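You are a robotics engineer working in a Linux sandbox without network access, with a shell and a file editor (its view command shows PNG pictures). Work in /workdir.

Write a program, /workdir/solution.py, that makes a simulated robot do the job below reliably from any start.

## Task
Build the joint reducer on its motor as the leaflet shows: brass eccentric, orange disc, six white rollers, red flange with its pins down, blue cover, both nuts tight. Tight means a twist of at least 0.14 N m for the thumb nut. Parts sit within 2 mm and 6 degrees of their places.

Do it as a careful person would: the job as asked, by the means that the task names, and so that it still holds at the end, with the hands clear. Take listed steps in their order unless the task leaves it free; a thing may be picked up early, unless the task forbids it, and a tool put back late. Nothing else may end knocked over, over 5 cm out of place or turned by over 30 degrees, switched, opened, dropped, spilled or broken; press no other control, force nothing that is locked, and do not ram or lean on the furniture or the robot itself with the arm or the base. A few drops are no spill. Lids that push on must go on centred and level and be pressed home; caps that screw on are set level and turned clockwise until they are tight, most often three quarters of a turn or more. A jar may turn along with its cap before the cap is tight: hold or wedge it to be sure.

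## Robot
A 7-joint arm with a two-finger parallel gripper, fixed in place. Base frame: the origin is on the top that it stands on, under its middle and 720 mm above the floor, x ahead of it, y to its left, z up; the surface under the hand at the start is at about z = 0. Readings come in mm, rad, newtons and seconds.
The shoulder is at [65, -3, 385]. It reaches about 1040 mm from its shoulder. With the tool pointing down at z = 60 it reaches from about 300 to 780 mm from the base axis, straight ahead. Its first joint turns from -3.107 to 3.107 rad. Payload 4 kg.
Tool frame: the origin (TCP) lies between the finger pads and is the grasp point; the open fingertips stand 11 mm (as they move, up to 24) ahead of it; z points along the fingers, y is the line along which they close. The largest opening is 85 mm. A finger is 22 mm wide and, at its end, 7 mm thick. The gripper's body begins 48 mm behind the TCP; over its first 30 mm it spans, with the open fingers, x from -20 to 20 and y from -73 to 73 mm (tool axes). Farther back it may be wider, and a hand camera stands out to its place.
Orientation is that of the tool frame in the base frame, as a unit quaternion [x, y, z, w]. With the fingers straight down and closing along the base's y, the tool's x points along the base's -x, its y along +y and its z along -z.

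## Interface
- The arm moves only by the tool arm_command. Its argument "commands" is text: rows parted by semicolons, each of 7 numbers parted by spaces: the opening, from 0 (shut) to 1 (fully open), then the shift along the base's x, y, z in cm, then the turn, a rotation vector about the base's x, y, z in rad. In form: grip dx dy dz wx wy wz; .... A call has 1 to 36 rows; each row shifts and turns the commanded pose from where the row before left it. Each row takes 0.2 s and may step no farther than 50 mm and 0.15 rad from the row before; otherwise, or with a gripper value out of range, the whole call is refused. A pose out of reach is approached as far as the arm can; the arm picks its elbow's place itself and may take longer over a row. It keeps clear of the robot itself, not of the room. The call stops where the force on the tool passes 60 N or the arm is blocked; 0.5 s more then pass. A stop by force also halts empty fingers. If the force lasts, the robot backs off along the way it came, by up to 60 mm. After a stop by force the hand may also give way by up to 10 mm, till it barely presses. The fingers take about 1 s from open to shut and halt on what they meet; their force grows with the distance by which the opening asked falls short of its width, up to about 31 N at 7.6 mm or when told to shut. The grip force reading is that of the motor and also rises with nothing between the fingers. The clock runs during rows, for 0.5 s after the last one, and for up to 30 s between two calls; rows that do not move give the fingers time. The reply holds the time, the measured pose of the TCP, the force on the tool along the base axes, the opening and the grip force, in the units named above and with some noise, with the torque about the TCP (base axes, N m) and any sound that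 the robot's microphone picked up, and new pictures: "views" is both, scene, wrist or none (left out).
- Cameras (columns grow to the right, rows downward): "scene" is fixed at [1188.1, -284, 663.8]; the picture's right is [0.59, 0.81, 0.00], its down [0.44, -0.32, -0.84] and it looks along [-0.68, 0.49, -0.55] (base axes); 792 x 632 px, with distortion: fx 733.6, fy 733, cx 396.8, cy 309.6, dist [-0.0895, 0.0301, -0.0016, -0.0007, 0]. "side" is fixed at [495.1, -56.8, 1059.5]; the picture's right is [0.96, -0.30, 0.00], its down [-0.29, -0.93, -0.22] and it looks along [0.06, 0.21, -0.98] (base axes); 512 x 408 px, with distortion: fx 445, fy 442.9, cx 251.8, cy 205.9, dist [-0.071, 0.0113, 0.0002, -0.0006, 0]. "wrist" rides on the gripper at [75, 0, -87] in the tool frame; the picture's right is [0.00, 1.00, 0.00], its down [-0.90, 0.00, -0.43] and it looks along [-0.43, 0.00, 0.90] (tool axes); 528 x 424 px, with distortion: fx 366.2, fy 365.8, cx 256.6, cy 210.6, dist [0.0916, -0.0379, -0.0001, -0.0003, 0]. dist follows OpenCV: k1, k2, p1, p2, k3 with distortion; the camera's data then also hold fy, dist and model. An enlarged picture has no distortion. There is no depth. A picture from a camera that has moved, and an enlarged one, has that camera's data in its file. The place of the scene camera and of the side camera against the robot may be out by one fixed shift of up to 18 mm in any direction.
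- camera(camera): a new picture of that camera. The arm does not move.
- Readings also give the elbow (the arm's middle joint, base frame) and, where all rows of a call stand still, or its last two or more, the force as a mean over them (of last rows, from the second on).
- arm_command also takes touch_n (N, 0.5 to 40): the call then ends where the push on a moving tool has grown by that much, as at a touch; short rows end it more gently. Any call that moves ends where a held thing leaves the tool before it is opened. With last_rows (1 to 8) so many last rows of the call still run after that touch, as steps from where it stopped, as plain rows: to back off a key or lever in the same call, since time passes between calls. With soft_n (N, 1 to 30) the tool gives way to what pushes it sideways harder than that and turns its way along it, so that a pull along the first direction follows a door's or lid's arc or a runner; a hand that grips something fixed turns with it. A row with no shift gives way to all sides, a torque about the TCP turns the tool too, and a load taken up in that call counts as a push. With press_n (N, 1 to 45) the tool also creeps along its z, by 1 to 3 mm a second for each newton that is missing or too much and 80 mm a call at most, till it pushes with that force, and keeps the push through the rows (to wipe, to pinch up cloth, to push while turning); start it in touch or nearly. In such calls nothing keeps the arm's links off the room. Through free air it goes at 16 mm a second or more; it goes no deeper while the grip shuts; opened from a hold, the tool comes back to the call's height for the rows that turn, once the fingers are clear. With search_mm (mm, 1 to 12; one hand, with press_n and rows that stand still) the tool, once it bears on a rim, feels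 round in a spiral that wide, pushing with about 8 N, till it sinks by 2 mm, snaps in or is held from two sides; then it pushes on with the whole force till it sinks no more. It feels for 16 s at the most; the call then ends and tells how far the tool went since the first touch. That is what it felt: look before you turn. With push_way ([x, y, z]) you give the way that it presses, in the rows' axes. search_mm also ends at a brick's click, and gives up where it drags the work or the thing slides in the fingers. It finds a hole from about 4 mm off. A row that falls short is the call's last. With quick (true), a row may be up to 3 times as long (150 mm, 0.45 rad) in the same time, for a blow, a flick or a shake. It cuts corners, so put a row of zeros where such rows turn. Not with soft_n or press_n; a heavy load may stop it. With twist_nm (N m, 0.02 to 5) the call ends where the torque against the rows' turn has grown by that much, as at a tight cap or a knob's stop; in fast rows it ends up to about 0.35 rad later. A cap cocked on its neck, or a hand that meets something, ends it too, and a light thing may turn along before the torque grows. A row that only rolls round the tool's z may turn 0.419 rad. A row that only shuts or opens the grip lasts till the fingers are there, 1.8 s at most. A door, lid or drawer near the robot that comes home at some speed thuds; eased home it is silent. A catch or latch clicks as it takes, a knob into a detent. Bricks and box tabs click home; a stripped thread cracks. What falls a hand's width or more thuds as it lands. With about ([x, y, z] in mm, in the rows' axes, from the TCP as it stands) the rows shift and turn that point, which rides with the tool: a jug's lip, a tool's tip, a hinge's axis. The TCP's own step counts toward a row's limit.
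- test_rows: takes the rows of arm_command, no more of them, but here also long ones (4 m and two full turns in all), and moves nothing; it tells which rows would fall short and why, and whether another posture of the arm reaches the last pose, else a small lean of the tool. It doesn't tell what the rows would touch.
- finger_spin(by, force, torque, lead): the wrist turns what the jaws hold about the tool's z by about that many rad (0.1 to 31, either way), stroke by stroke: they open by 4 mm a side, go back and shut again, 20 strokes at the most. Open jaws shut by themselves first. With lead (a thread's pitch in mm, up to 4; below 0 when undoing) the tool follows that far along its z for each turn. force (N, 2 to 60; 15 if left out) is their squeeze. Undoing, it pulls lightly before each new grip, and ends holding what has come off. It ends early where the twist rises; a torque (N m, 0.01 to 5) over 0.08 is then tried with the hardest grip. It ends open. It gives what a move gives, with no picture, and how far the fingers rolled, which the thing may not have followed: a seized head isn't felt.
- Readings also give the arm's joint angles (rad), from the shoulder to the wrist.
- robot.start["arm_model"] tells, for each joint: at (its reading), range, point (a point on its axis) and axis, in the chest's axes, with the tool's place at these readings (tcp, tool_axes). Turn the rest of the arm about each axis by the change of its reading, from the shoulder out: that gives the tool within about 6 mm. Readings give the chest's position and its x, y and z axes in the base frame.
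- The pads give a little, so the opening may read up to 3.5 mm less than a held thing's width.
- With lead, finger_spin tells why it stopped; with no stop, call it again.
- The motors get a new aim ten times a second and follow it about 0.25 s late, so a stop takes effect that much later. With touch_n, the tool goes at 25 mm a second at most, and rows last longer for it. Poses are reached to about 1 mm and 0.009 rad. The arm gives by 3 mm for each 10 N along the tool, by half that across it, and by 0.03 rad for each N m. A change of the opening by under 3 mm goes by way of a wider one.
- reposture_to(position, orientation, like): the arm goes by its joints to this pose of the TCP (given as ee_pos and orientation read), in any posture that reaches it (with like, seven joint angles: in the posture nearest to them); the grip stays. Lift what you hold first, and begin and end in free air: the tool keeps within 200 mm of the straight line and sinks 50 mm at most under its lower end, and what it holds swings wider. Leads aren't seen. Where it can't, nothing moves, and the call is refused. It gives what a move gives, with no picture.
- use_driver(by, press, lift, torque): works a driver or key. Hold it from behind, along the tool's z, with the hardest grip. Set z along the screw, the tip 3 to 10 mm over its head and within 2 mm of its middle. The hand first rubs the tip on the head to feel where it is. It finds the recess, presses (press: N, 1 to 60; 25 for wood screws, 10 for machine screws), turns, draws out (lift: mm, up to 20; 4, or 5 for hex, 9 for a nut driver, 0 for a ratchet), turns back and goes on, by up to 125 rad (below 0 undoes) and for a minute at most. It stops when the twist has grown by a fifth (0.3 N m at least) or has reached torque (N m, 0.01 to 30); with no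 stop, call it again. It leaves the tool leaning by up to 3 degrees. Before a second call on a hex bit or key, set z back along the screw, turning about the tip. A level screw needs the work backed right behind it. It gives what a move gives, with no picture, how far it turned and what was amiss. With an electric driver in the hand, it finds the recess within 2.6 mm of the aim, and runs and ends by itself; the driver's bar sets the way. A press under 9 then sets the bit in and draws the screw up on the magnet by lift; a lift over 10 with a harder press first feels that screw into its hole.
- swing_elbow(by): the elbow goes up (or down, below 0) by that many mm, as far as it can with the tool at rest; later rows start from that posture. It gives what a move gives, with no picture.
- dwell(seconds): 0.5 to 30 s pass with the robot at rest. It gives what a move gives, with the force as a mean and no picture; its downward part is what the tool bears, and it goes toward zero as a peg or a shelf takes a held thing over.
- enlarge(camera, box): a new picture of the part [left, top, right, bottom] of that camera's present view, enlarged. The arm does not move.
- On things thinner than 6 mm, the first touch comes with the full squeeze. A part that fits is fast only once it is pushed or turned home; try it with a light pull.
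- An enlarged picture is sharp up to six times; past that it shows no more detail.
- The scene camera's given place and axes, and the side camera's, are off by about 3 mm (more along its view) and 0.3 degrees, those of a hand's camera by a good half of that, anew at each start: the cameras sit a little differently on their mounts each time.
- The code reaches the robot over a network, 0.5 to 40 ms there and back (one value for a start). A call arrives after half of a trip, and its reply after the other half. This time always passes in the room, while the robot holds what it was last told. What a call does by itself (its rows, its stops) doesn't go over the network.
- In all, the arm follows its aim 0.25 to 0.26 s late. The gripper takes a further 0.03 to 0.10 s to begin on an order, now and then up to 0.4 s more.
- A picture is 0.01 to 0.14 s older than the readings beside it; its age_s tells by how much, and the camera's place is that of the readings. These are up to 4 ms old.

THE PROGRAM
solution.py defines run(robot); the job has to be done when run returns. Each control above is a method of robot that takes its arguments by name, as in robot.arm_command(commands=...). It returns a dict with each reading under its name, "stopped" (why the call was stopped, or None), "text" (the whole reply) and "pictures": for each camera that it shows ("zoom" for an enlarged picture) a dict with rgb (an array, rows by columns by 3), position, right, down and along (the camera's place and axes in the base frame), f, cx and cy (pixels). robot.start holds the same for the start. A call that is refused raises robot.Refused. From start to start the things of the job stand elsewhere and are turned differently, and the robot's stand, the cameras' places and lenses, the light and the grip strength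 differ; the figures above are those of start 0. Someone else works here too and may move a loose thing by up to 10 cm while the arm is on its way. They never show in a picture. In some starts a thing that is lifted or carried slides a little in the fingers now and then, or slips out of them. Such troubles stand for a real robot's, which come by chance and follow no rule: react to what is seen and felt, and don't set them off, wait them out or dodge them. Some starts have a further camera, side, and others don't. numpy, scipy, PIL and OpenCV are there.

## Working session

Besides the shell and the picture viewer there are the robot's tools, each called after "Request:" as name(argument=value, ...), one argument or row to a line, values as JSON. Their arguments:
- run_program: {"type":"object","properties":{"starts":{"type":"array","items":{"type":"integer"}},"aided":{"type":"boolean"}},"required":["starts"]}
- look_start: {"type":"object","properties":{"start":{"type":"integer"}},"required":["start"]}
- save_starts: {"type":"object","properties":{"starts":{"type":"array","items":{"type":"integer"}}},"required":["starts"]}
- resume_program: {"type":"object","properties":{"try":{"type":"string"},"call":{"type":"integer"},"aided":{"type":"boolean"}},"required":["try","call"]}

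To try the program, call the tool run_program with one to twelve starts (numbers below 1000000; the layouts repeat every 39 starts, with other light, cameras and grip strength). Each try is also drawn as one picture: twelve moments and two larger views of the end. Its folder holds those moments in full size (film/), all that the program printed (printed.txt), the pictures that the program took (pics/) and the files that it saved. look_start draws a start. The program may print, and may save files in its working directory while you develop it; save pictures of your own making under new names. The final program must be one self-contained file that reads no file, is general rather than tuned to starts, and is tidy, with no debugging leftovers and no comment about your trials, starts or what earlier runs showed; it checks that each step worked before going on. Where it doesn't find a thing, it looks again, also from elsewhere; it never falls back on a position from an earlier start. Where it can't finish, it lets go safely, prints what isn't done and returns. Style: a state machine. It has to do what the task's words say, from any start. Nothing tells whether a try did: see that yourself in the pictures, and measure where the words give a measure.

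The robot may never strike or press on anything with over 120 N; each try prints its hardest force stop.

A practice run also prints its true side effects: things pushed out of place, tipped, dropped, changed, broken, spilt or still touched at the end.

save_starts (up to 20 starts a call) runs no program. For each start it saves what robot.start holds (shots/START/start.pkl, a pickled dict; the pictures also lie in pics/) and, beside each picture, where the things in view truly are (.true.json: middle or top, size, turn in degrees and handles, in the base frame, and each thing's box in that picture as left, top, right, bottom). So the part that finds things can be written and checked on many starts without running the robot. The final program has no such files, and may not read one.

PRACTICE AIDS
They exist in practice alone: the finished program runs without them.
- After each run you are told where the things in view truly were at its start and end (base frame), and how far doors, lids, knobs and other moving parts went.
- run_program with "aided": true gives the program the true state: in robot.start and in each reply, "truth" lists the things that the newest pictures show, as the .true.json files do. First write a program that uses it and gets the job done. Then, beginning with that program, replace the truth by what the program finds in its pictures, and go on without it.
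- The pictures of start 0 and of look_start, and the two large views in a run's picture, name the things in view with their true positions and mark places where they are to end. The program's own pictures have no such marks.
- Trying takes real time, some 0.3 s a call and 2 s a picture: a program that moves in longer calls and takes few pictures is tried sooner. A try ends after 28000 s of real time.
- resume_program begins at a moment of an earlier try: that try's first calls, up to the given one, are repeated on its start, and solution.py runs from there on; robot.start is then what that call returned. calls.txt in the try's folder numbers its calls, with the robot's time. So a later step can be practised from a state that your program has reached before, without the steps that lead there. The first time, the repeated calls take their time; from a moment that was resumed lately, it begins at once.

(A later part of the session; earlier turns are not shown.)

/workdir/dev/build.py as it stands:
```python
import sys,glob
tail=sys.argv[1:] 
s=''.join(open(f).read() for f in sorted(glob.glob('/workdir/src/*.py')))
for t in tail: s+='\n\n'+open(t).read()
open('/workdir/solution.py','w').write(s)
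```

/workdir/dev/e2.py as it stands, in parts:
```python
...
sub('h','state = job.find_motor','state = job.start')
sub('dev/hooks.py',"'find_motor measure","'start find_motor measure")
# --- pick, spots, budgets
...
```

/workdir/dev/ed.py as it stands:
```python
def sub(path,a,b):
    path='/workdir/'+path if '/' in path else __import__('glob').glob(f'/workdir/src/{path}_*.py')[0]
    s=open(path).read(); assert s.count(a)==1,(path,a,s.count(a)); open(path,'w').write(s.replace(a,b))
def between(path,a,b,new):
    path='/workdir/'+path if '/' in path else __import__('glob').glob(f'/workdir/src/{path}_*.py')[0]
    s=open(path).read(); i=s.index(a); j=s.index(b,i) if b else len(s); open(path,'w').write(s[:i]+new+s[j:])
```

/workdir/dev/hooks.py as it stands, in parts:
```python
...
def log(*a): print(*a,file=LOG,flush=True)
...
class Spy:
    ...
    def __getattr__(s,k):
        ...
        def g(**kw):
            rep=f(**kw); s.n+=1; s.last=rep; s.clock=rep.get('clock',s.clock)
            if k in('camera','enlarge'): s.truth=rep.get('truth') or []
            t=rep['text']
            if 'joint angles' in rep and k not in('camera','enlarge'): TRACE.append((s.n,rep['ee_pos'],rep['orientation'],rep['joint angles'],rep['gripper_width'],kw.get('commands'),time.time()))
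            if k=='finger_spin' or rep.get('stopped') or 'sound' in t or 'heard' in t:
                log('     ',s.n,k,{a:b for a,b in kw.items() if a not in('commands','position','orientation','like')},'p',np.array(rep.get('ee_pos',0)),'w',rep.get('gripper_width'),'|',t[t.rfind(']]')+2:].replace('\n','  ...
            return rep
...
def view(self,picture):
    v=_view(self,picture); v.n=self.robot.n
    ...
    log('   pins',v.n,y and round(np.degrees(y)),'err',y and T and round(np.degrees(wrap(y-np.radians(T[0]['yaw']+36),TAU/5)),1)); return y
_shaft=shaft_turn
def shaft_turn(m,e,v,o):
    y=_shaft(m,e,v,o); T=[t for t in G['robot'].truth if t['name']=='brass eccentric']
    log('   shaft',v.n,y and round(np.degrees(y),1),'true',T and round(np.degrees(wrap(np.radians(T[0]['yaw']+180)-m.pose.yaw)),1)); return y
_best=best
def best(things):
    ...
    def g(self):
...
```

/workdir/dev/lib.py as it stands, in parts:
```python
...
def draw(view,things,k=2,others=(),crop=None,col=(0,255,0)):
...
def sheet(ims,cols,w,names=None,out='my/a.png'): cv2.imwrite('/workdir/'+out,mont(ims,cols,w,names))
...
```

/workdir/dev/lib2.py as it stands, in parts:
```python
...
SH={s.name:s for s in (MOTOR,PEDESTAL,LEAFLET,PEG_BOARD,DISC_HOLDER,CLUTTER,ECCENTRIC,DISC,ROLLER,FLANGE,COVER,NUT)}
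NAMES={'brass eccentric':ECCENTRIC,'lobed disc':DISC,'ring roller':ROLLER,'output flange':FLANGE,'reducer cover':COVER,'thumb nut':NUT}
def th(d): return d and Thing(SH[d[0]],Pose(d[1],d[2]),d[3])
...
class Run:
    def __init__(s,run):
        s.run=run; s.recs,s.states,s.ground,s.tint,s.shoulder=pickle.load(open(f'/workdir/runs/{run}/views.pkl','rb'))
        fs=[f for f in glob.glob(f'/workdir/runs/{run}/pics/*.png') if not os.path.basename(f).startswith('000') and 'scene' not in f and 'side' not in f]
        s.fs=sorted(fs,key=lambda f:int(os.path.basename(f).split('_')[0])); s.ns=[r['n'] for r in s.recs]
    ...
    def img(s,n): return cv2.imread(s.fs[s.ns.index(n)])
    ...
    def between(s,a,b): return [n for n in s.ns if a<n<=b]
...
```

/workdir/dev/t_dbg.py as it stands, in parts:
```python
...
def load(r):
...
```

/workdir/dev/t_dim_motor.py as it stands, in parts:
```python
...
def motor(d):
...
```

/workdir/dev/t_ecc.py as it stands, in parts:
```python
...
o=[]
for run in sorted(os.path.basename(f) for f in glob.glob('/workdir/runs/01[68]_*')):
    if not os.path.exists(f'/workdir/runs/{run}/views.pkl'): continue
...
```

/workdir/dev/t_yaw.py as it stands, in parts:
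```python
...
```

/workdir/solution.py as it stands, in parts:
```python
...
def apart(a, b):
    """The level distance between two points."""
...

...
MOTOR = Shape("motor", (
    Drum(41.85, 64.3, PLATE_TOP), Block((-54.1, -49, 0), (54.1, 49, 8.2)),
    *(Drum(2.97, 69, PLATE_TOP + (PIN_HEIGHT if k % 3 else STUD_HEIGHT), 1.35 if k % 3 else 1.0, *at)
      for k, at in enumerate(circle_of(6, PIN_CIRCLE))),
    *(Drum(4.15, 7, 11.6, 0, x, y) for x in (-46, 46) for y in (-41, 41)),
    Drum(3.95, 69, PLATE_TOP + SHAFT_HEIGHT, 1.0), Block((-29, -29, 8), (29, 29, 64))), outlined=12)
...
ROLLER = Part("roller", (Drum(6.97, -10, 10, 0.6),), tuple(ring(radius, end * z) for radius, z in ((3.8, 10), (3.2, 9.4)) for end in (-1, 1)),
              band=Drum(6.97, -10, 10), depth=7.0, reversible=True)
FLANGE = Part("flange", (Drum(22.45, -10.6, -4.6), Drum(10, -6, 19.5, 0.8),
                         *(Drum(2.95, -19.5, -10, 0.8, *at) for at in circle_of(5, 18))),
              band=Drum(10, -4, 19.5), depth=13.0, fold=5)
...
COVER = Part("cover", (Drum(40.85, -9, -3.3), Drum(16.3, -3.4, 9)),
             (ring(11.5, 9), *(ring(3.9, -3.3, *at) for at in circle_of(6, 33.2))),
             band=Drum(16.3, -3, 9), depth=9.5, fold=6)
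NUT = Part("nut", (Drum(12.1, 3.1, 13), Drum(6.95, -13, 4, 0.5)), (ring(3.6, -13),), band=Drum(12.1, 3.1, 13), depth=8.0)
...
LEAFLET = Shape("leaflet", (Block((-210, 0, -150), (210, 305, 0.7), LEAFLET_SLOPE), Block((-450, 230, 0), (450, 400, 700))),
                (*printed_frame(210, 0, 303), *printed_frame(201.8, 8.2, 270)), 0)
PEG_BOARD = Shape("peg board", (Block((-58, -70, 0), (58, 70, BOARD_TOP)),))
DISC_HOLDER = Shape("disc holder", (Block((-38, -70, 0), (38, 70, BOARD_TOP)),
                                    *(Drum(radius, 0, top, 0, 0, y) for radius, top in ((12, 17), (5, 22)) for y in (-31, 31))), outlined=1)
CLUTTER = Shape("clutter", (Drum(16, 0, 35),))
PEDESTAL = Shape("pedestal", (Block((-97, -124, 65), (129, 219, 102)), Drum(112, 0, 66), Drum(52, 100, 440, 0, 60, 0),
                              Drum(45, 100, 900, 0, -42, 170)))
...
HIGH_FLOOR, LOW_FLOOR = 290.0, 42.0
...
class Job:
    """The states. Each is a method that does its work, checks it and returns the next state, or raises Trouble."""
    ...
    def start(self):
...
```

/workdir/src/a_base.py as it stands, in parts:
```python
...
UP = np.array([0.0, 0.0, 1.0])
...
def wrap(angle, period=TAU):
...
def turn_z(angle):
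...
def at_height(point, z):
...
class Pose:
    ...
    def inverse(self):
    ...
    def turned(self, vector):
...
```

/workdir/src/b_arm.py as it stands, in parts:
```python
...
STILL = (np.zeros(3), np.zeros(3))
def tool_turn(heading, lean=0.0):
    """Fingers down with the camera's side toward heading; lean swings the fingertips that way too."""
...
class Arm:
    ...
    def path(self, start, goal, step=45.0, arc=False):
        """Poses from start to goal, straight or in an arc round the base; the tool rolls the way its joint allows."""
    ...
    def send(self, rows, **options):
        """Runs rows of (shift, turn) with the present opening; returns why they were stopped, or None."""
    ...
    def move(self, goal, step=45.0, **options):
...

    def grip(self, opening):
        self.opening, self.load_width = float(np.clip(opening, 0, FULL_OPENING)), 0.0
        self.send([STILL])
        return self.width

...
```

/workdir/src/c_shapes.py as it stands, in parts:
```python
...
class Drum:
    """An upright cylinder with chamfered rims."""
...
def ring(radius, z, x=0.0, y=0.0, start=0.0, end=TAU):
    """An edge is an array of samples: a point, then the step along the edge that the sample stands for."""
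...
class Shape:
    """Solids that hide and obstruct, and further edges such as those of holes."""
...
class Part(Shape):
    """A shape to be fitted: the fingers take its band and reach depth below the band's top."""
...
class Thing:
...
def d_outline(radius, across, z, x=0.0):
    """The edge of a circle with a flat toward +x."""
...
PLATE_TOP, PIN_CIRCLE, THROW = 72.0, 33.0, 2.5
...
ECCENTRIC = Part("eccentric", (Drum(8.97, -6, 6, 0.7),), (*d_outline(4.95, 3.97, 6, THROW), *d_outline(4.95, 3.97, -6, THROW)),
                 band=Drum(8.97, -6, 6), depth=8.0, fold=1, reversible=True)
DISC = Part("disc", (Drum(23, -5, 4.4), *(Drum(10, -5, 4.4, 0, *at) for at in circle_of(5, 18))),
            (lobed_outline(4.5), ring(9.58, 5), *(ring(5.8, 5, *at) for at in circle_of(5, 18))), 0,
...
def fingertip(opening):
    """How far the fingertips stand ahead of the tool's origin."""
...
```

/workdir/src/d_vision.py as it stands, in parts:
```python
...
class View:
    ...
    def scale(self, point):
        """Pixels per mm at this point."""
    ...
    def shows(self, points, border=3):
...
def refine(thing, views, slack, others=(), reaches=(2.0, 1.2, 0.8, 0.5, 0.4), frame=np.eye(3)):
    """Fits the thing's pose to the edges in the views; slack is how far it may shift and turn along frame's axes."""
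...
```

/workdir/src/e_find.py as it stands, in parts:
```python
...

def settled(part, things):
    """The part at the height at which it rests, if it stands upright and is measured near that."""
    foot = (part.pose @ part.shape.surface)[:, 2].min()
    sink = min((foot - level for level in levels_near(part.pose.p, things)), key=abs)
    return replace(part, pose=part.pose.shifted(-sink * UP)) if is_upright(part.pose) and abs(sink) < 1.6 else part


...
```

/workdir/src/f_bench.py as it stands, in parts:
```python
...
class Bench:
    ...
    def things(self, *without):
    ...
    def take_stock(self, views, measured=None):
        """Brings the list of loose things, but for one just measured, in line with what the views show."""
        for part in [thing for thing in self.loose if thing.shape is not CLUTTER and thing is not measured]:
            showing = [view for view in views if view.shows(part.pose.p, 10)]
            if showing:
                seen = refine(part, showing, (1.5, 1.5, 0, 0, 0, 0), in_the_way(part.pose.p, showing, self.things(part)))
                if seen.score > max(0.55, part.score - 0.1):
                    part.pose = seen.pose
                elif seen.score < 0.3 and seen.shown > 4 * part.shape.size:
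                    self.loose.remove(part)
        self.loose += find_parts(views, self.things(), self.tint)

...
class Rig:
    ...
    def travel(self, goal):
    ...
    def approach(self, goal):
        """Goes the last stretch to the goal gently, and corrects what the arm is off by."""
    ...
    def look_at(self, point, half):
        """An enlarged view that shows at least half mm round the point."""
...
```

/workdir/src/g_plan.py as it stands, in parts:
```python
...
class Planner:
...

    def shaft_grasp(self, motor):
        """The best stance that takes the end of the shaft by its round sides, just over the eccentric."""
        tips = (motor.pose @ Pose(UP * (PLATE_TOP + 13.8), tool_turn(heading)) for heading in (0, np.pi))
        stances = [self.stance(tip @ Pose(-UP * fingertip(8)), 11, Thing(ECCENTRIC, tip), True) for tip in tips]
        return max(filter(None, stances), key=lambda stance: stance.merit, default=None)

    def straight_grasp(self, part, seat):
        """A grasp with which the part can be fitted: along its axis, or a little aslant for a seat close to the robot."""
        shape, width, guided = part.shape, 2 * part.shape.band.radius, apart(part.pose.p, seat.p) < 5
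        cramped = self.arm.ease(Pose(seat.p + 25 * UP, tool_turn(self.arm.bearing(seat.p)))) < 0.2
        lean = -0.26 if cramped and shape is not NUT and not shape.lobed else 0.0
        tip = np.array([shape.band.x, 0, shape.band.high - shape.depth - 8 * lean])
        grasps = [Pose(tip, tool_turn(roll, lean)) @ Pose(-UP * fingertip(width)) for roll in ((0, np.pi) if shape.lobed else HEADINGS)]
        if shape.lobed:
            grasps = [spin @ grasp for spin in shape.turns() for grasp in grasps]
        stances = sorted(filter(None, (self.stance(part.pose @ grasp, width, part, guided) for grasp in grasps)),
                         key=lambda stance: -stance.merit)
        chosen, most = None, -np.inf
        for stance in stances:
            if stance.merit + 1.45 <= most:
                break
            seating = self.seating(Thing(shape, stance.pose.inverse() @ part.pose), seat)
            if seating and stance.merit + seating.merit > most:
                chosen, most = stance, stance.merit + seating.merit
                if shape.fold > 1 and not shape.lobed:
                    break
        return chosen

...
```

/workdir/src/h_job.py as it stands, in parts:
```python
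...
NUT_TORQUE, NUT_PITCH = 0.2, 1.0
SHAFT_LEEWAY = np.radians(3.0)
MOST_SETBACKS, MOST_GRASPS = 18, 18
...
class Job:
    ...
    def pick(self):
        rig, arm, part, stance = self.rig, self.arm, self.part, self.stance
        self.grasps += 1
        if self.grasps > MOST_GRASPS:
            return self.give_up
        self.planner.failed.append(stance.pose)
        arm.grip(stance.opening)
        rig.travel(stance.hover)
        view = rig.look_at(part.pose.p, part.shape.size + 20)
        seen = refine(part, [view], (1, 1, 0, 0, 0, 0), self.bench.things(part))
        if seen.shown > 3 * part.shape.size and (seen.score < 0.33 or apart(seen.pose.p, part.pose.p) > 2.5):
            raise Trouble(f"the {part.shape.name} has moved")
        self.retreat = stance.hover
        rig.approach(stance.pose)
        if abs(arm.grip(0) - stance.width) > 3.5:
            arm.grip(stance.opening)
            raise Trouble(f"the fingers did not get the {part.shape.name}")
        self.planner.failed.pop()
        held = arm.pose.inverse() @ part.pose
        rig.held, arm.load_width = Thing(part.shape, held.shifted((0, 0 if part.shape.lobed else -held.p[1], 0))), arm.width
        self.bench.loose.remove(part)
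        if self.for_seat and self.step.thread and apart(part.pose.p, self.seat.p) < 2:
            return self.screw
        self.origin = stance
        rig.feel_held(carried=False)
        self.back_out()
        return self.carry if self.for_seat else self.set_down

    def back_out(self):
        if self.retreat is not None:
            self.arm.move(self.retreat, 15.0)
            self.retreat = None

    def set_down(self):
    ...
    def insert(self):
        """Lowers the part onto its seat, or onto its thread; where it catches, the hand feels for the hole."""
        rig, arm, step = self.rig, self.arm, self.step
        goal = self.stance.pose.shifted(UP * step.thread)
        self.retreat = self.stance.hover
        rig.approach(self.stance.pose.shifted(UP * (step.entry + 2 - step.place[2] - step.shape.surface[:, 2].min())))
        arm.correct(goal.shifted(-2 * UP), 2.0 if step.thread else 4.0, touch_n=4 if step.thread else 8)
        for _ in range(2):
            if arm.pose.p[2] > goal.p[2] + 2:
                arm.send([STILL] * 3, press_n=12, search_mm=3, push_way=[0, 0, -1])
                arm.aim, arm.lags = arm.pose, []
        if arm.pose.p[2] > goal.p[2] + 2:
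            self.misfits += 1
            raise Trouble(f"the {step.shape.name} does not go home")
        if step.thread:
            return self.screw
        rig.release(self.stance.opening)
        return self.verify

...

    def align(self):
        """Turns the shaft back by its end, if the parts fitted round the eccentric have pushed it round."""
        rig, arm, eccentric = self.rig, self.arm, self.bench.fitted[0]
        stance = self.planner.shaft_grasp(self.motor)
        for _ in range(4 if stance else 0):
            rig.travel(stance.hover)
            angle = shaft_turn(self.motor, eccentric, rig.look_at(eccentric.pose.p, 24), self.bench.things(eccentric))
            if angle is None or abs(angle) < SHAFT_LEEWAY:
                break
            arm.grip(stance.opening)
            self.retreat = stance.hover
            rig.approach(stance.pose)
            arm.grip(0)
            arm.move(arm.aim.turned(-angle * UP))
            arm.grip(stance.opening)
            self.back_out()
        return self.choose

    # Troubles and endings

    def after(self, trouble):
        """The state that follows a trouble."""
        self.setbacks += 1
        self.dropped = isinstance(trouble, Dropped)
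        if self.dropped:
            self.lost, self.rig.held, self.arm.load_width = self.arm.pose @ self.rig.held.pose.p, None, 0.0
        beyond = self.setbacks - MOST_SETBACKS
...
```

```bash
cd /workdir; python3 dev/digest.py 020 | cut -c1-330; cd dev; python3 t_yaw.py 020
```

```text
## 020_start240
   UNTWIST [448.  183.3 334.8] [-0.1  0.5 -0.7  1.6  0.3  1.2  2.4]
   held 107 [ 1.8 -0.  17.3] d [0.1 0.  0.3] [ 0.3 -2.7  0.1] s0.68 w54.6 err[ 2.  -1.   0.4] truetilt 2 < 105-109 [1] carry 1s 
   held 426 [ 0.2 -0.4 14.2] d [ 0.1 -0.   2.1] [-0.  -0.2 -0. ] s0.57 w24.1 err[ 1.5 -0.2  0.3] truetilt 179 < 424-433 [11] set_down 2s
   448-449 [11] set_down 0s !!! Dropped: the part slipped out of the fingers
   stock + nut[579  71  12]t180s87  -
   held 468 [-0.5 -0.3 17.5] d [ 1.8 -0.3  0.2] [0.  0.1 0. ] s0.61 w24.4 err[ 1.9 -1.2  1.3] truetilt 180 < 459-469 [11] pick 0s 
   ident e72 e79 d81 r71 r65 r73 r67 r76 r79 r69 f71 c81 c81 n60 n61 n72 n52 n64 n69 | held min 0.50 | ver 75 73 71 72 71 66 67 65 68 74 55 59 | spin 15.1 15.7 6.51! 15.0 12.5 9.65! | srch s0.4/1.0 223:it sank and bear 303:it sank and bear s0.6/1.0 p71/1.4
## 020_start241
   UNTWIST [291.5 356.9 374.7] [ 0.9  0.3 -0.1  1.6  0.   1.2  2.1]
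   stock +   - roll[138 304  10]t74s61
   ident e65 d86 r64 r70 r70 r67 r73 r64 r73 r73 r70 f70 c87 c86 n53 n66 n63 n53 | held min 0.48 | ver 71 75 68 69 69 66 62 61 67 72 56 60 | spin 14.8 12.5 10.1! 14.6 12.5 10.1! | srch s4.6/4.0 s4.7/4.0 s4.4/4.0 s3.1/4.0 265:it sank and bear s3.9/4.0 s4.8/4.0 s4.9/4.0 s3.8/4.0 p118/-2.2 570:it sank and bear
## 020_start244
   UNTWIST [ 508.7 -191.5  367.2] [ 0.   0.5  0.7  1.4 -0.3  1.3 -2.4]
   ident e22 e82 d79 r65 r69 r68 r69 r68 r69 r73 f70 c80 c78 n62 n59 | held min 0.48 | ver 75 75 64 66 67 64 55 64 65 73 55 58 | spin 14.6 15.7 6.96! 14.8 15.7 6.96! | srch s-0.3/-0.2 254:it sank and bear s0.7/-0.2 p90/-1.6
## 020_start250
   UNTWIST [ 498.1 -217.1  318.9] [-0.1  0.5  0.5  1.5 -0.3  1.2 -2.4]
   ident e76 d83 r72 r68 r73 r75 r74 r78 r69 f71 f70 c80 n65 n56 | held min 0.50 | ver 73 73 62 70 70 70 65 60 63 74 53 59 | spin 15.0 15.7 6.51! 14.8 15.7 6.96! | srch 113:it sank and bear s0.9/2.0 s3.0/2.0 p121/-1.5 p35/-1.4
## 020_start252
   UNTWIST [511.  207.3 286.9] [ 0.1  0.6 -0.6  1.5  0.4  1.1  2.4]
   457-467 [11] pick 0s !!! Trouble: the fingers did not get the nut
   468-473 [11] inspect 3s !!! Trouble: there is no nut where one was seen
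   stock + nut[780 313  13]t0s63  -
   ident e81 d81 d78 d80 r64 r67 r66 r59 r71 r60 f77 f67 c79 c84 n64 n59 r1 n65 n62 | held min 0.47 | ver 77 74 68 69 66 68 65 62 67 73 53 59 | spin 14.8 15.7 6.96! 14.6 15.7 6.96! | srch 69:it sank and bear s-1.0/-0.1 200:it sank and bear 256:it sank and bear 285:it sank and bear 313:it sank and bear s0.5/-0.1 p93/-0.2
## 020_start254
   UNTWIST [ 385.9 -267.   302.2] [-0.5  0.4  0.2  1.8 -0.1  1.  -2.4]
   stock + ecce[  72 -223    9]t91s58  -
   stock + nut[   0 -159   18]t119s40  - disc[ -27 -139   28]t91s94
   stock + roll[142 297  10]t68s51  -
   ident e81 d80 r75 r72 r75 r73 r76 r72 r73 r71 r81 r73 f72 c85 n62 n47 n68 | held min 0.47 | ver 77 73 63 69 72 68 59 58 73 71 55 61 | spin 16.0 15.7 5.62! 15.0 15.7 6.96! | srch 61:it sank and bear s5.0/6.0 s6.0/6.0 s5.2/6.0 s5.1/6.0 s5.7/6.0 s7.4/6.0 s6.0/6.0 s4.9/6.0 p78/2.1 509:it sank and bear 562:it sank and bear
## 020_start258
   UNTWIST [ 520.9 -256.4  296.6] [-0.2  0.6  0.5  1.4 -0.3  1.2 -2.4]
   210-213 [5] pick 0s !!! Trouble: the roller has moved
   213-218 [5] inspect 2s !!! Trouble: there is no roller where one was seen
   stock + roll[ 537 -137    8]t0s82  -
   stock + clut[118 146   0]  - roll[141  85   9]t75s53 roll[111 113   7]t91s64
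   ident e72 d84 r72 r79 r54 r72 r74 r2 r75 r73 r75 r74 f71 c81 c81 n62 n60 n57 | held min 0.47 | ver 75 72 66 72 68 66 68 68 65 74 52 59 | spin 14.1 15.7 7.4! 15.3 15.5 6.51! | srch s-0.8/-0.8 323:it sank and bear s-0.3/-0.8 p117/-1.8
## 020_start259
   UNTWIST [260.5 382.8 312.1] [ 1.   0.4 -0.1  1.7  0.   1.1  2. ]
   stock +   - roll[280 132  10]t0s69
   327-332 [7] inspect 3s !!! Trouble: there is no roller where one was seen
   stock + roll[280 132  10]t0s75 clut[243 240   0]  -
   ident e70 e24 e82 d78 d81 r75 r73 r73 r74 r76 r31 r77 r74 f69 c83 c85 n58 n60 n60 | held min 0.49 | ver 73 77 71 69 70 68 71 66 65 73 57 60 | spin 15.0 12.5 9.65! 14.6 15.7 6.96! | srch 165:it sank and bear s-11.3/4.0 s5.0/4.0 s5.0/4.0 s4.5/4.0 250:it sank and bear 276:it sank and bear 407:it sank and bear s4.0/5.0 s3.6/5.0 s
start240 ecc 0c:1 0v:0 1v:1 | dis 1c:0 | fla 8c:-2 [[-0.7, 0.5, -0.4]]
start241 ecc 0c:5 0v:4 | dis 1c:0 | fla 8c:2 8v:1 [[-0.1, -0.2, 0.8]]
start244 ecc 0c:0 0v:1 1v:0 9v:-1 | dis 1c:0 6v:1 | fla 8c:1 8v:0 [[-0.4, -0.3, 0.2]]
start250 ecc 0c:0 1v:2 8v:3 | dis 1c:0 8v:1 | fla 8c:2 [[0.4, -0.1, -0.5, 'S']]
start252 ecc 0c:0 | dis 1c:0 | fla 8c:1 8v:2 [[0.3, -0.5, -1.7]]
start254 ecc 0c:0 1v:6 | dis 1c:0 | fla 8c:-2 [[-0.4, -0.2, 0.6]]
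start258 ecc 0c:-1 0v:-5 1v:-1 | dis 1c:0 | fla 8c:2 [[-0.8, 0.4, 0.3]]
start259 ecc 0c:0 0v:1 1v:4 5v:5 | dis 1c:0 | fla 8c:1 [[0.0, 0.6, 0.0, 'S']]
```

```bash
cd /workdir/dev; export OMP_NUM_THREADS=1 OPENBLAS_NUM_THREADS=1; grep -n "shaft" ../runs/020_start254/log.txt ../runs/020_start259/log.txt| cut -c1-100; python3 - <<'E'
from lib2 import *
import re
ims=[];nm=[]
for run in ('020_start254','020_start259'):
    R=Run(run); ns=[int(l.split()[1]) for l in open(f'/workdir/runs/{run}/log.txt') if l.startswith('   shaft')]
    for n in (ns[0],ns[3],ns[-1]):
        im=R.img(n); ims.append(im[60:364,100:428]); nm.append(f'{run[9:]} {n}')
sheet(ims,3,560,nm)
T=pickle.load(open('/workdir/runs/020_start254/trace.pkl','rb'))
n0=[int(l.split()[1]) for l in open(f'/workdir/runs/020_start254/log.txt') if l.startswith('   shaft')][0]
for t in T:
    if n0<t[0]<n0+11: print(t[0],t[1],round(np.degrees(Pose(np.zeros(3),Rotation.from_quat(t[2]).as_matrix()).yaw),1),t[4])
E
```

```text
../runs/020_start254/log.txt:32:   shaft 91 5.0 true 6.0
../runs/020_start254/log.txt:33:   shaft 103 6.0 true 6.0
../runs/020_start254/log.txt:34:   shaft 113 5.2 true 6.0
../runs/020_start254/log.txt:35:   shaft 123 5.1 true 6.0
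../runs/020_start254/log.txt:139:   shaft 389 5.7 true 6.0
../runs/020_start254/log.txt:140:   shaft 398 7.4 true 6.0
../runs/020_start254/log.txt:141:   shaft 409 6.0 true 6.0
../runs/020_start254/log.txt:142:   shaft 420 4.9 true 6.0
../runs/020_start259/log.txt:56:   shaft 170 -11.3 true 4.0
../runs/020_start259/log.txt:57:   shaft 179 5.0 true 4.0
../runs/020_start259/log.txt:58:   shaft 191 5.0 true 4.0
../runs/020_start259/log.txt:59:   shaft 200 4.5 true 4.0
../runs/020_start259/log.txt:148:   shaft 412 4.0 true 5.0
../runs/020_start259/log.txt:149:   shaft 421 3.6 true 5.0
../runs/020_start259/log.txt:150:   shaft 432 4.6 true 5.0
../runs/020_start259/log.txt:151:   shaft 443 4.4 true 5.0
92 [410.7, -49.2, 132.9] -44.8 20.5
93 [410.4, -48.6, 124.0] -44.8 19.9
94 [410.1, -50.5, 109.7] -44.8 19.9
95 [410.2, -50.6, 109.9] -45.3 20.6
96 [410.3, -50.6, 109.9] -45.3 20.6
97 [411.5, -49.8, 108.8] -45.3 20.6
98 [410.6, -50.2, 108.8] -45.3 7.7
99 [410.4, -50.1, 108.9] -49.7 7.8
100 [410.3, -49.5, 108.9] -49.9 19.3
101 [410.2, -50.0, 133.4] -44.9 19.3
```

View /workdir/my/a.png

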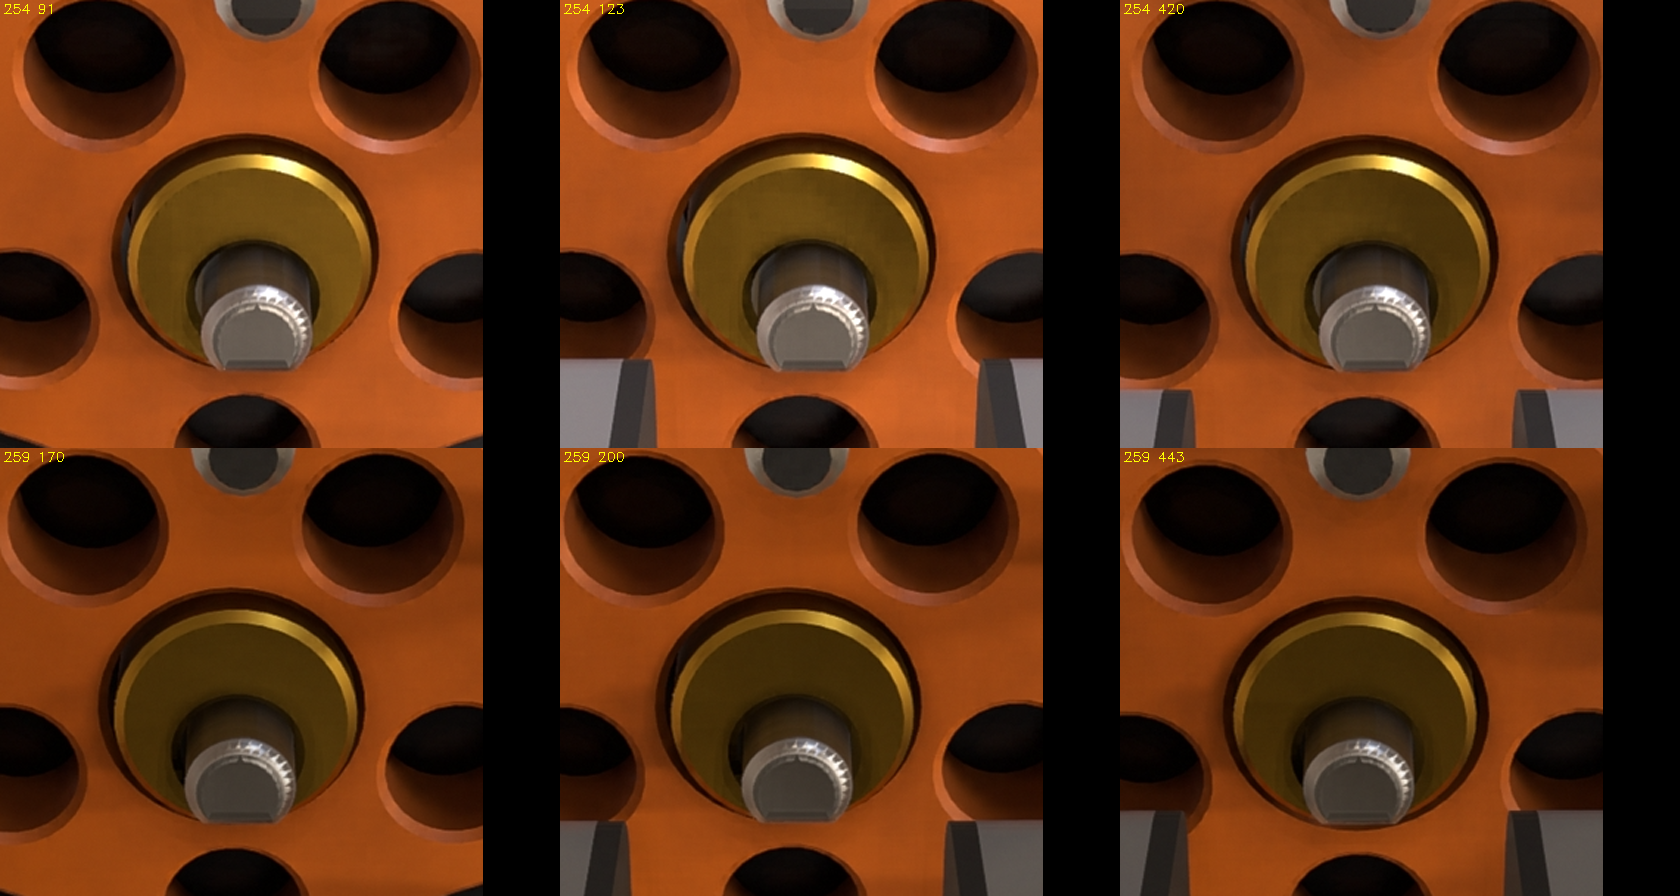

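```bash
cd /workdir/dev; export OMP_NUM_THREADS=1 OPENBLAS_NUM_THREADS=1; cat > t_ecc2.py <<'E'
from lib2 import *
import itertools
data=[]
for run in sorted(os.path.basename(f) for f in glob.glob('/workdir/runs/020_*')):
    R=Run(run); ns=[int(l.split()[1]) for l in open(f'/workdir/runs/{run}/log.txt') if l.startswith('   shaft')]
    for n in ns[:2]+ns[2:][-1:]:
        job=R.job(n-1,'align'); v=R[n]; m=job.motor; my=round(np.degrees(m.pose.yaw)/15)*15+180
        tr=[(t['yaw']-my+180)%360-180 for t in v.truth if t['name']=='brass eccentric'][0]; data.append((run,n,job,v,tr))
for run in sorted(os.path.basename(f) for f in glob.glob('/workdir/runs/01[68]_*')):
    if not os.path.exists(f'/workdir/runs/{run}/views.pkl'): continue
    R=Run(run)
    for a in R.states:
        if a['state']=='verify' and a['done'] in(1,):
            job=R.job(a['n'],'verify'); v=R[R.between(a['n'],a['n']+4)[0]]; m=job.motor; my=round(np.degrees(m.pose.yaw)/15)*15+180
            data.append((run,v.n,job,v,[(t['yaw']-my+180)%360-180 for t in v.truth if t['name']=='brass eccentric'][0]))
print([d[4] for d in data]); print('side',[int(np.sign((d[2].motor.pose.inverse()@d[3].camera.p)[0])) for d in data])
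for c in (None,0.5,0.6,0.7,0.8):
    S=ECCENTRIC if c is None else replace(ECCENTRIC,marks=(*ECCENTRIC.marks,*d_outline(4.95-c,3.97-c,6-c,THROW)))
    errs=[];sc=[];gap=[]
    for run,n,job,v,tr in data:
        m=job.motor; e=job.bench.fitted[0]; others=job.bench.things(e)
        fits=[refine(Thing(S,m.pose@Pose(np.zeros(3),turn_z(y))@Pose(np.array([-THROW,0,78]))),[v],(.7,.7,.5,0,0,.1),others,reaches=(1.2,.8,.5,.4,.3)) for y in np.arange(-.36,.37,.09)]
        b=best(fits); errs.append(np.degrees(wrap(b.pose.yaw-m.pose.yaw))-tr); sc.append(b.score)
        gap.append(b.score-max([f.score for f in fits if abs(wrap(f.pose.yaw-b.pose.yaw))>.08],default=0))
    print(c,'score %.3f gap %.3f min %.3f rms %.2f'%(np.mean(sc),np.mean(gap),np.min(gap),np.sqrt(np.mean(np.square(errs)))),np.round(errs).astype(int).tolist())
E
python3 t_ecc2.py
```

```text
[1.0, 1.0, 4.0, 4.0, 4.0, 0.0, 0.0, 2.0, 2.0, 0.0, 0.0, 6.0, 6.0, 6.0, -1.0, -1.0, 4.0, 4.0, 5.0, 1.0, 0.0, 1.0, 3.0, 10.0, -2.0, 12.0, 5.0, 0.0, 2.0, 5.0, 5.0, 6.0, 1.0]
side [-1, -1, -1, -1, -1, -1, -1, -1, -1, -1, -1, -1, -1, -1, -1, -1, -1, -1, -1, -1, 1, -1, -1, -1, -1, -1, -1, -1, -1, -1, -1, -1, -1]
None score 0.686 gap 0.131 min 0.002 rms 3.01 [0, -1, 0, 0, 0, 0, -1, 0, 1, -1, 0, -1, 0, 0, 0, 1, -16, 1, -1, 0, -2, 1, -1, 0, 0, -1, 0, -2, 4, -2, 0, -2, -2]
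0.5 score 0.686 gap 0.131 min 0.002 rms 3.01 [0, -1, 0, 0, 0, 0, -1, 0, 1, -1, 0, -1, 0, 0, 0, 1, -16, 1, -1, 0, -2, 1, -1, 0, 0, -1, 0, -2, 4, -2, 0, -2, -2]
0.6 score 0.686 gap 0.131 min 0.002 rms 3.01 [0, -1, 0, 0, 0, 0, -1, 0, 1, -1, 0, -1, 0, 0, 0, 1, -16, 1, -1, 0, -2, 1, -1, 0, 0, -1, 0, -2, 4, -2, 0, -2, -2]
0.7 score 0.686 gap 0.131 min 0.002 rms 3.01 [0, -1, 0, 0, 0, 0, -1, 0, 1, -1, 0, -1, 0, 0, 0, 1, -16, 1, -1, 0, -2, 1, -1, 0, 0, -1, 0, -2, 4, -2, 0, -2, -2]
0.8 score 0.686 gap 0.131 min 0.002 rms 3.01 [0, -1, 0, 0, 0, 0, -1, 0, 1, -1, 0, -1, 0, 0, 0, 1, -16, 1, -1, 0, -2, 1, -1, 0, 0, -1, 0, -2, 4, -2, 0, -2, -2]
```

```bash
cd /workdir/dev; export OMP_NUM_THREADS=1 OPENBLAS_NUM_THREADS=1; python3 - <<'E'
s=open('t_ecc2.py').read()
s=s.replace("replace(ECCENTRIC,marks=(*ECCENTRIC.marks,*d_outline(4.95-c,3.97-c,6-c,THROW)))","Shape('top',(Drum(8.9,-6,4.5),),(ring(8.97,5.3),ring(8.27,6),*d_outline(4.95,3.97,6,THROW),*d_outline(4.95-c,3.97-c,6-c,THROW)),0)")
s=s.replace("(None,0.5,0.6,0.7,0.8)","(0.4,0.5,0.6,0.7,0.8)")
open('t_ecc2.py','w').write(s)
E
python3 t_ecc2.py | tail -5
```

```text
0.4 score 0.697 gap 0.025 min 0.001 rms 2.81 [0, 0, 1, -3, -1, 1, -5, 4, 2, 1, 4, 1, 3, 3, -4, -5, -2, -6, -1, -1, -2, 1, -2, -3, 0, 0, 0, -1, 0, -3, 0, -5, 5]
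0.5 score 0.698 gap 0.081 min 0.000 rms 2.31 [-2, 0, 1, 1, -1, -1, -1, 0, 1, 0, 3, -1, 0, 0, 0, 0, -1, -3, -4, -1, -2, 7, -2, 0, 0, -1, 1, -7, -4, -2, 0, 3, -1]
0.6 score 0.697 gap 0.090 min 0.004 rms 1.31 [-1, 0, 1, 1, 0, 1, 0, -1, 0, 0, 0, -1, 0, 0, 0, 0, -1, 1, -1, 1, -2, 1, -1, 0, 1, 1, -5, -2, -2, -2, 0, 2, 0]
0.7 score 0.696 gap 0.100 min 0.000 rms 3.05 [-1, 0, 1, 1, 0, 0, -2, 0, 1, 0, 1, -1, 0, 0, 0, 1, -16, 1, -1, -3, 1, 0, -1, -1, -1, 3, 0, -2, -1, -2, 0, -2, -2]
0.8 score 0.697 gap 0.117 min 0.002 rms 2.78 [1, 1, 1, 1, 0, 1, -3, -1, 1, -1, 2, -2, -2, -1, 0, 0, -11, 1, 0, -1, 3, 2, -1, -3, -1, 0, -1, -2, 1, -3, 0, -6, -6]
```

```bash
cd /workdir/dev; export OMP_NUM_THREADS=1 OPENBLAS_NUM_THREADS=1; python3 - <<'E'
from ed import *
sub('c','''DISC = Part("disc"''','''ECCENTRIC_TOP = Shape("eccentric's top", (Drum(8.9, -6, 4.5),), (
    ring(8.97, 5.3), ring(8.27, 6), *d_outline(4.95, 3.97, 6, THROW), *d_outline(4.35, 3.37, 5.4, THROW)), 0)
DISC = Part("disc"''')
between('e','def shaft_turn(','def settled(','''def eccentric_turn(eccentric, view, others):
    """How far the fitted eccentric has turned in its play on the shaft, or None where it does not show well."""
    shaft = Pose(np.array([THROW, 0, 0]))
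    guesses = (eccentric.pose @ shaft.turned(UP * angle) @ shaft.inverse() for angle in np.arange(-0.36, 0.37, 0.09))
    seen = best(refine(Thing(ECCENTRIC_TOP, guess), [view], (0.7, 0.7, 0.5, 0, 0, 0.1), others, (1.2, 0.8, 0.5, 0.4, 0.3))
                for guess in guesses)
    return wrap(seen.pose.yaw - eccentric.pose.yaw) if seen.score > 0.4 else None


''')
between('g','    def shaft_grasp(','    def straight_grasp(','''    def astride_shaft(self, motor):
        """The best stance with a fingertip on either side of the shaft, just over the fitted eccentric."""
        tips = (motor.pose @ Pose(UP * (PLATE_TOP + 14), tool_turn(heading)) for heading in (0, np.pi))
        stances = [self.stance(tip @ Pose(-UP * fingertip(11)), 11, Thing(ECCENTRIC, tip), True) for tip in tips]
        return max(filter(None, stances), key=lambda stance: stance.merit, default=None)

''')
between('h','    def align(self):','    # Troubles and endings','''    def align(self):
        """The eccentric has play on its shaft: if the parts round it have pushed it round, the fingertips wipe it back."""
        rig, arm, eccentric = self.rig, self.arm, self.bench.fitted[0]
        stance = self.planner.astride_shaft(self.motor)
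        for _ in range(5 if stance else 0):
            arm.grip(stance.opening)
            rig.travel(stance.hover)
            angle = eccentric_turn(eccentric, rig.look_at(eccentric.pose.p, 24), self.bench.things(eccentric))
            if angle is None or abs(angle) < ECCENTRIC_LEEWAY:
                break
            arm.grip(stance.width)
            self.retreat = stance.hover.p
            rig.approach(stance.pose)
            arm.press([STILL] * 5 + [(np.zeros(3), -angle / 4 * UP)] * 4 + [STILL] * 2, press_n=5)
            self.back_out()
        return self.choose

''')
sub('h','SHAFT_LEEWAY = np.radians(3.0)','ECCENTRIC_LEEWAY = np.radians(2.5)')
sub('b','''    def grip(self, opening):''','''    def press(self, rows, **options):
        """Runs rows while the tool pushes downward with a set force."""
        self.send(rows, push_way=[0, 0, -1], **options)
        self.aim, self.lags = self.pose, []

    def grip(self, opening):''')
sub('h','''                arm.send([STILL] * 3, press_n=12, search_mm=3, push_way=[0, 0, -1])
                arm.aim, arm.lags = arm.pose, []
''','''                arm.press([STILL] * 3, press_n=12, search_mm=3)
''')
sub('h','''        self.retreat = stance.hover
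        rig.approach(stance.pose)
        if abs''','''        self.retreat = stance.hover.p
        rig.approach(stance.pose)
        if abs''')
sub('h','''        self.retreat = stance.hover
''','''        self.retreat = stance.hover.p
''')
sub('h','''        self.retreat = self.stance.hover
''','''        self.retreat = self.stance.hover.p
''')
sub('h','''            self.arm.move(self.retreat, 15.0)''','''            self.arm.move(Pose(self.retreat, self.arm.aim.R), 15.0)''')
sub('h','''        if self.retreat is not None:
            self.retreat = Pose(at_height(self.arm.pose.p, self.retreat.p[2]), self.arm.pose.R)
        self.back_out()
''','''        self.back_out()
''')
between('dev/hooks.py','_shaft=shaft_turn','_best=best','''_shaft=eccentric_turn
def eccentric_turn(e,v,o):
    y=_shaft(e,v,o); T=[t for t in G['robot'].truth if t['name']=='brass eccentric']
    log('   shaft',v.n,y and round(np.degrees(y),1),'true',T and round(np.degrees(wrap(np.radians(T[0]['yaw']+180)-e.pose.yaw)),1)); return y
''')
sub('dev/hooks.py',"or rep.get('stopped') or","or 'press_n' in kw or rep.get('stopped') or")
E
grep -n "retreat" ../src/h_job.py; grep -n "\[1\] verify\|\[2\] align" ../runs/020_start25[49]/log.txt ../runs/020_start241/log.txt; grep -n -B3 -A3 "roll\[280 132" ../runs/020_start259/log.txt | cut -c1-150 | sed -n 5,22p
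```

```text
30:        self.motor = self.sighting = self.part = self.stance = self.origin = self.retreat = self.lost = None
194:        self.retreat = stance.hover.p
211:        if self.retreat is not None:
212:            self.arm.move(Pose(self.retreat, self.arm.aim.R), 15.0)
213:            self.retreat = None
222:        self.retreat = stance.hover.p
250:        self.retreat = self.stance.hover.p
303:            self.retreat = stance.hover.p
../runs/020_start254/log.txt:19:62-64 [1] verify 1s 
../runs/020_start254/log.txt:36:89-133 [2] align 3s 
../runs/020_start259/log.txt:34:116-118 [1] verify 1s 
../runs/020_start259/log.txt:60:168-207 [2] align 3s 
../runs/020_start241/log.txt:17:72-74 [1] verify 1s 
../runs/020_start241/log.txt:33:98-140 [2] align 3s 
6-18-46 [0] survey 20s moto[574 256   0]t0s100 leaf[581 469   0]t0s74 leaf[ 43 484   0]t0s85 peg [421 235   0]t0s83 disc[746 309   0]t0s80 ground4125
7-46-46 [0] choose 0s ecce[416 148   9]t90s56
8-   ident [50, 48] ecce[416 148   9]t90s70 d [-0.2  0.1 -0.2] err[-0.8  1.4 -0.1] truetilt 90
9:   stock +   - roll[280 132  10]t0s69
10-46-51 [0] inspect 2s 
11-51-51 [0] plan 3s seat=False lean15 m1.61 w18 o27 h[ 0.   0.  20.9]
12-   held 60 [-0.8  0.3 20.7] d [-0.7  0.3 -0.1] [ 0.   0.4 -0.1] s0.61 w17.6 err[-0.5  1.  -0.2] truetilt 90
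--
122-327-332 [7] inspect 3s !!! Trouble: there is no roller where one was seen
123-332-332 [7] recover 0s 
124-332-332 [7] choose 0s roll[184 309  10]t65s58
125:   stock + roll[280 132  10]t0s75 clut[243 240   0]  - 
126-332-360 [7] survey 8s moto[574 256   0]t0s100 leaf[581 469   0]t0s74 leaf[ 43 484   0]t0s85 peg [421 235   0]t0s83 disc[746 309   0]t0s80 ground75
127:360-360 [7] choose 0s roll[280 132  10]t0s75
128-   ident [364, 362] roll[279 132   9]t0s77 d [-1.2 -0.3 -1.2] err[-2.1  0.9 -0.9] truetilt 0
129-360-365 [7] inspect 2s 
130-365-365 [7] plan 3s seat=False lean15 m1.48 w14 o23 h[ 0. -0. 21.]
```

```bash
cd /workdir; cat > dev/resume.py <<'E'
"""python3 dev/resume.py RUN N STATE [stop_done] : builds solution.py that restores the job as it was when STATE began at call N"""
import sys,pickle,base64,zlib,subprocess
run,n,name=sys.argv[1],int(sys.argv[2]),sys.argv[3]; stop=int(sys.argv[4]) if len(sys.argv)>4 else 99
recs,states,ground,tint,shoulder=pickle.load(open(f'/workdir/runs/{run}/views.pkl','rb'))
st=[s for s in states if s['n']==n and s['state']==name][-1]
s0=pickle.load(open(f'/workdir/shots/{int(run.split("start")[1])%39}/start.pkl','rb'))
blob=base64.b64encode(zlib.compress(pickle.dumps((st,ground.astype('float32'),tint,shoulder,recs[-1]['mount'],s0['arm_model'])))).decode()
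open('/workdir/dev/x_resume.py','w').write(f'''
import base64,zlib
_init=Job.__init__
def init(self,robot):
    st,ground,tint,shoulder,mount,model=pickle.loads(zlib.decompress(base64.b64decode("{blob}")))
    robot.start={{**robot.start,'pictures':robot.camera(camera='wrist')['pictures'],'arm_model':model}}
    _init(self,robot)
    SH={{s.name:s for s in (MOTOR,PEDESTAL,LEAFLET,PEG_BOARD,DISC_HOLDER,CLUTTER,ECCENTRIC,DISC,ROLLER,FLANGE,COVER,NUT)}}
    th=lambda d:d and Thing(SH[d[0]],Pose(d[1],d[2]),d[3]); b=self.bench
    b.fixtures,b.loose,b.fitted=([th(d) for d in st[k]] for k in('fix','loose','fitted')); b.tint=tint; b.ground=[(g[:3].astype(float),g[3]) for g in ground]
    self.arm.shoulder=shoulder; self.rig.mount_error=Pose(*mount); self.rig.floor=LOW_FLOOR; self.arm.opening=min(85,self.arm.width)
    self.motor=b.fixtures[1]; self.done=st['done']; self.surveys=1
    if st['part']: self.part=next((t for t in b.loose if np.allclose(t.pose.p,st['part'][1])),th(st['part']))
Job.__init__=init
Job.start=lambda self:self.{name}
_choose=Job.choose
Job.choose=lambda self:None if self.done>={stop} else _choose(self)
''')
subprocess.run(['python3','/workdir/dev/build.py','dev/hooks.py','dev/x_resume.py'],cwd='/workdir')
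E
python3 dev/resume.py 020_start254 89 align 2; sed -n 86,92p runs/020_start254/calls.txt | cut -c1-120; cd dev;  export OMP_NUM_THREADS=1 OPENBLAS_NUM_THREADS=1; python3 - <<'E'
from lib2 import *
R=Run('020_start259'); v=R[51]; job=R.job(46,'inspect'); t=[t for t in job.bench.loose if apart(t.pose.p,(280,132))<3][0]
sheet([draw(v,[t],1)],1,700)
E
```

```text
86 123.6 s arm_command
87 124.5 s arm_command
88 125.8 s arm_command
89 125.8 s enlarge
90 127.5 s arm_command
91 127.5 s enlarge
92 129.4 s arm_command
```

View /workdir/my/a.png

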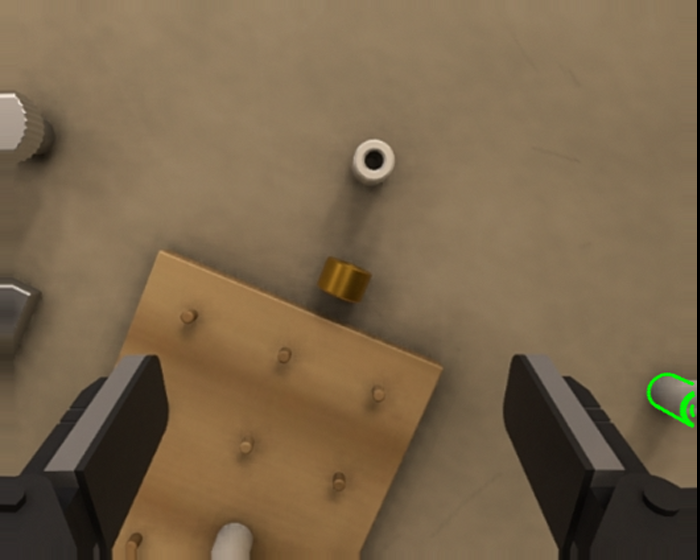

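Request:
resume_program(
  try="020_start254",
  call=89,
  aided=true,
)

```text
start 254: the program ran to its end; ended at 140 s after 14 calls; force stops 0; side effects: none; picture: runs/021_start254/film.png
truly, at the start (base frame, mm): brass eccentric middle [640.0, -184.0, 6.0], turned -117.0 degrees; lobed disc middle [493.0, -164.0, 22.0], turned -6.0 degrees; ring roller middle [392.0, 41.0, 10.0], turned -139.0 degrees; ring roller middle [435.0, 123.0, 10.0], turned 150.0 degrees; ring roller middle [205.0, 140.0, 10.0], turned -30.0 degrees; ring roller middle [315.0, -173.0, 10.0], turned 37.0 degrees; ring roller middle [241.0, -152.0, 10.0], turned 11.0 degrees; ring roller middle [555.0, 19.0, 10.0], turned 37.0 degrees; output flange middle [472.0, 37.0, 20.0], turned -176.0 degrees; reducer cover middle [697.0, -246.0, 9.0], turned 131.0 degrees; thumb nut middle [353.0, 234.0, 13.0], turned -125.0 degrees; thumb nut middle [146.0, 132.0, 13.0], turned -100.0 degrees; disc holder middle [483.0, -194.0, 11.0], turned -21.0 degrees
truly, at the end (base frame, mm): brass eccentric middle [412.0, -52.0, 78.0], turned -46.0 degrees; lobed disc middle [493.0, -172.0, 22.0], turned -6.0 degrees; ring roller middle [392.0, 41.0, 10.0], turned -139.0 degrees; ring roller middle [435.0, 123.0, 10.0], turned 150.0 degrees; ring roller middle [205.0, 140.0, 10.0], turned -30.0 degrees; ring roller middle [315.0, -173.0, 10.0], turned 37.0 degrees; ring roller middle [241.0, -152.0, 10.0], turned 11.0 degrees; ring roller middle [555.0, 19.0, 10.0], turned 37.0 degrees; output flange middle [472.0, 37.0, 20.0], turned -176.0 degrees; reducer cover middle [697.0, -246.0, 9.0], turned 131.0 degrees; thumb nut middle [353.0, 234.0, 13.0], turned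 -125.0 degrees; thumb nut middle [146.0, 132.0, 13.0], turned -100.0 degrees; disc holder middle [482.0, -200.0, 11.0], turned -21.0 degrees; peg holder middle [301.0, 74.0, 8.0], turned -45.0 degrees; reducer leaflet middle [591.0, 221.0, 133.0], turned -45.0 degrees; power connector middle [166.0, 173.0, 11.0], turned -50.0 degrees
Not done: roller, roller, roller, roller, roller, roller, flange, cover, nut, nut
calls 14 cpu 2
```

```bash
cd /workdir; cat runs/021_start254/log.txt | cut -c1-200; cd dev; python3 - <<'E'
from ed import *
sub('f','''if view.shows(part.pose.p, 10)]''','''if view.shows(part.pose.p, 1.3 * part.shape.size * view.scale(part.pose.p) if part.shape.size < 20 else 10)]''')
sub('f','''            showing = [view for view in views if view.shows(part.pose.p, 1.3 * part.shape.size * view.scale(part.pose.p) if part.shape.size < 20 else 10)]''','''            showing = [view for view in views if view.shows(part.pose.p, 22 * view.scale(part.pose.p))]''')
E
cd ..; python3 dev/build.py dev/hooks.py
```

```text
   shaft 4 -6.2 true -7.0
      10 arm_command {'push_way': [0, 0, -1], 'press_n': 5} p [410.9 -49.  108.2] w 11.0 | 
   shaft 14 -0.1 true -1.0
1-14 [2] align 1s 
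```

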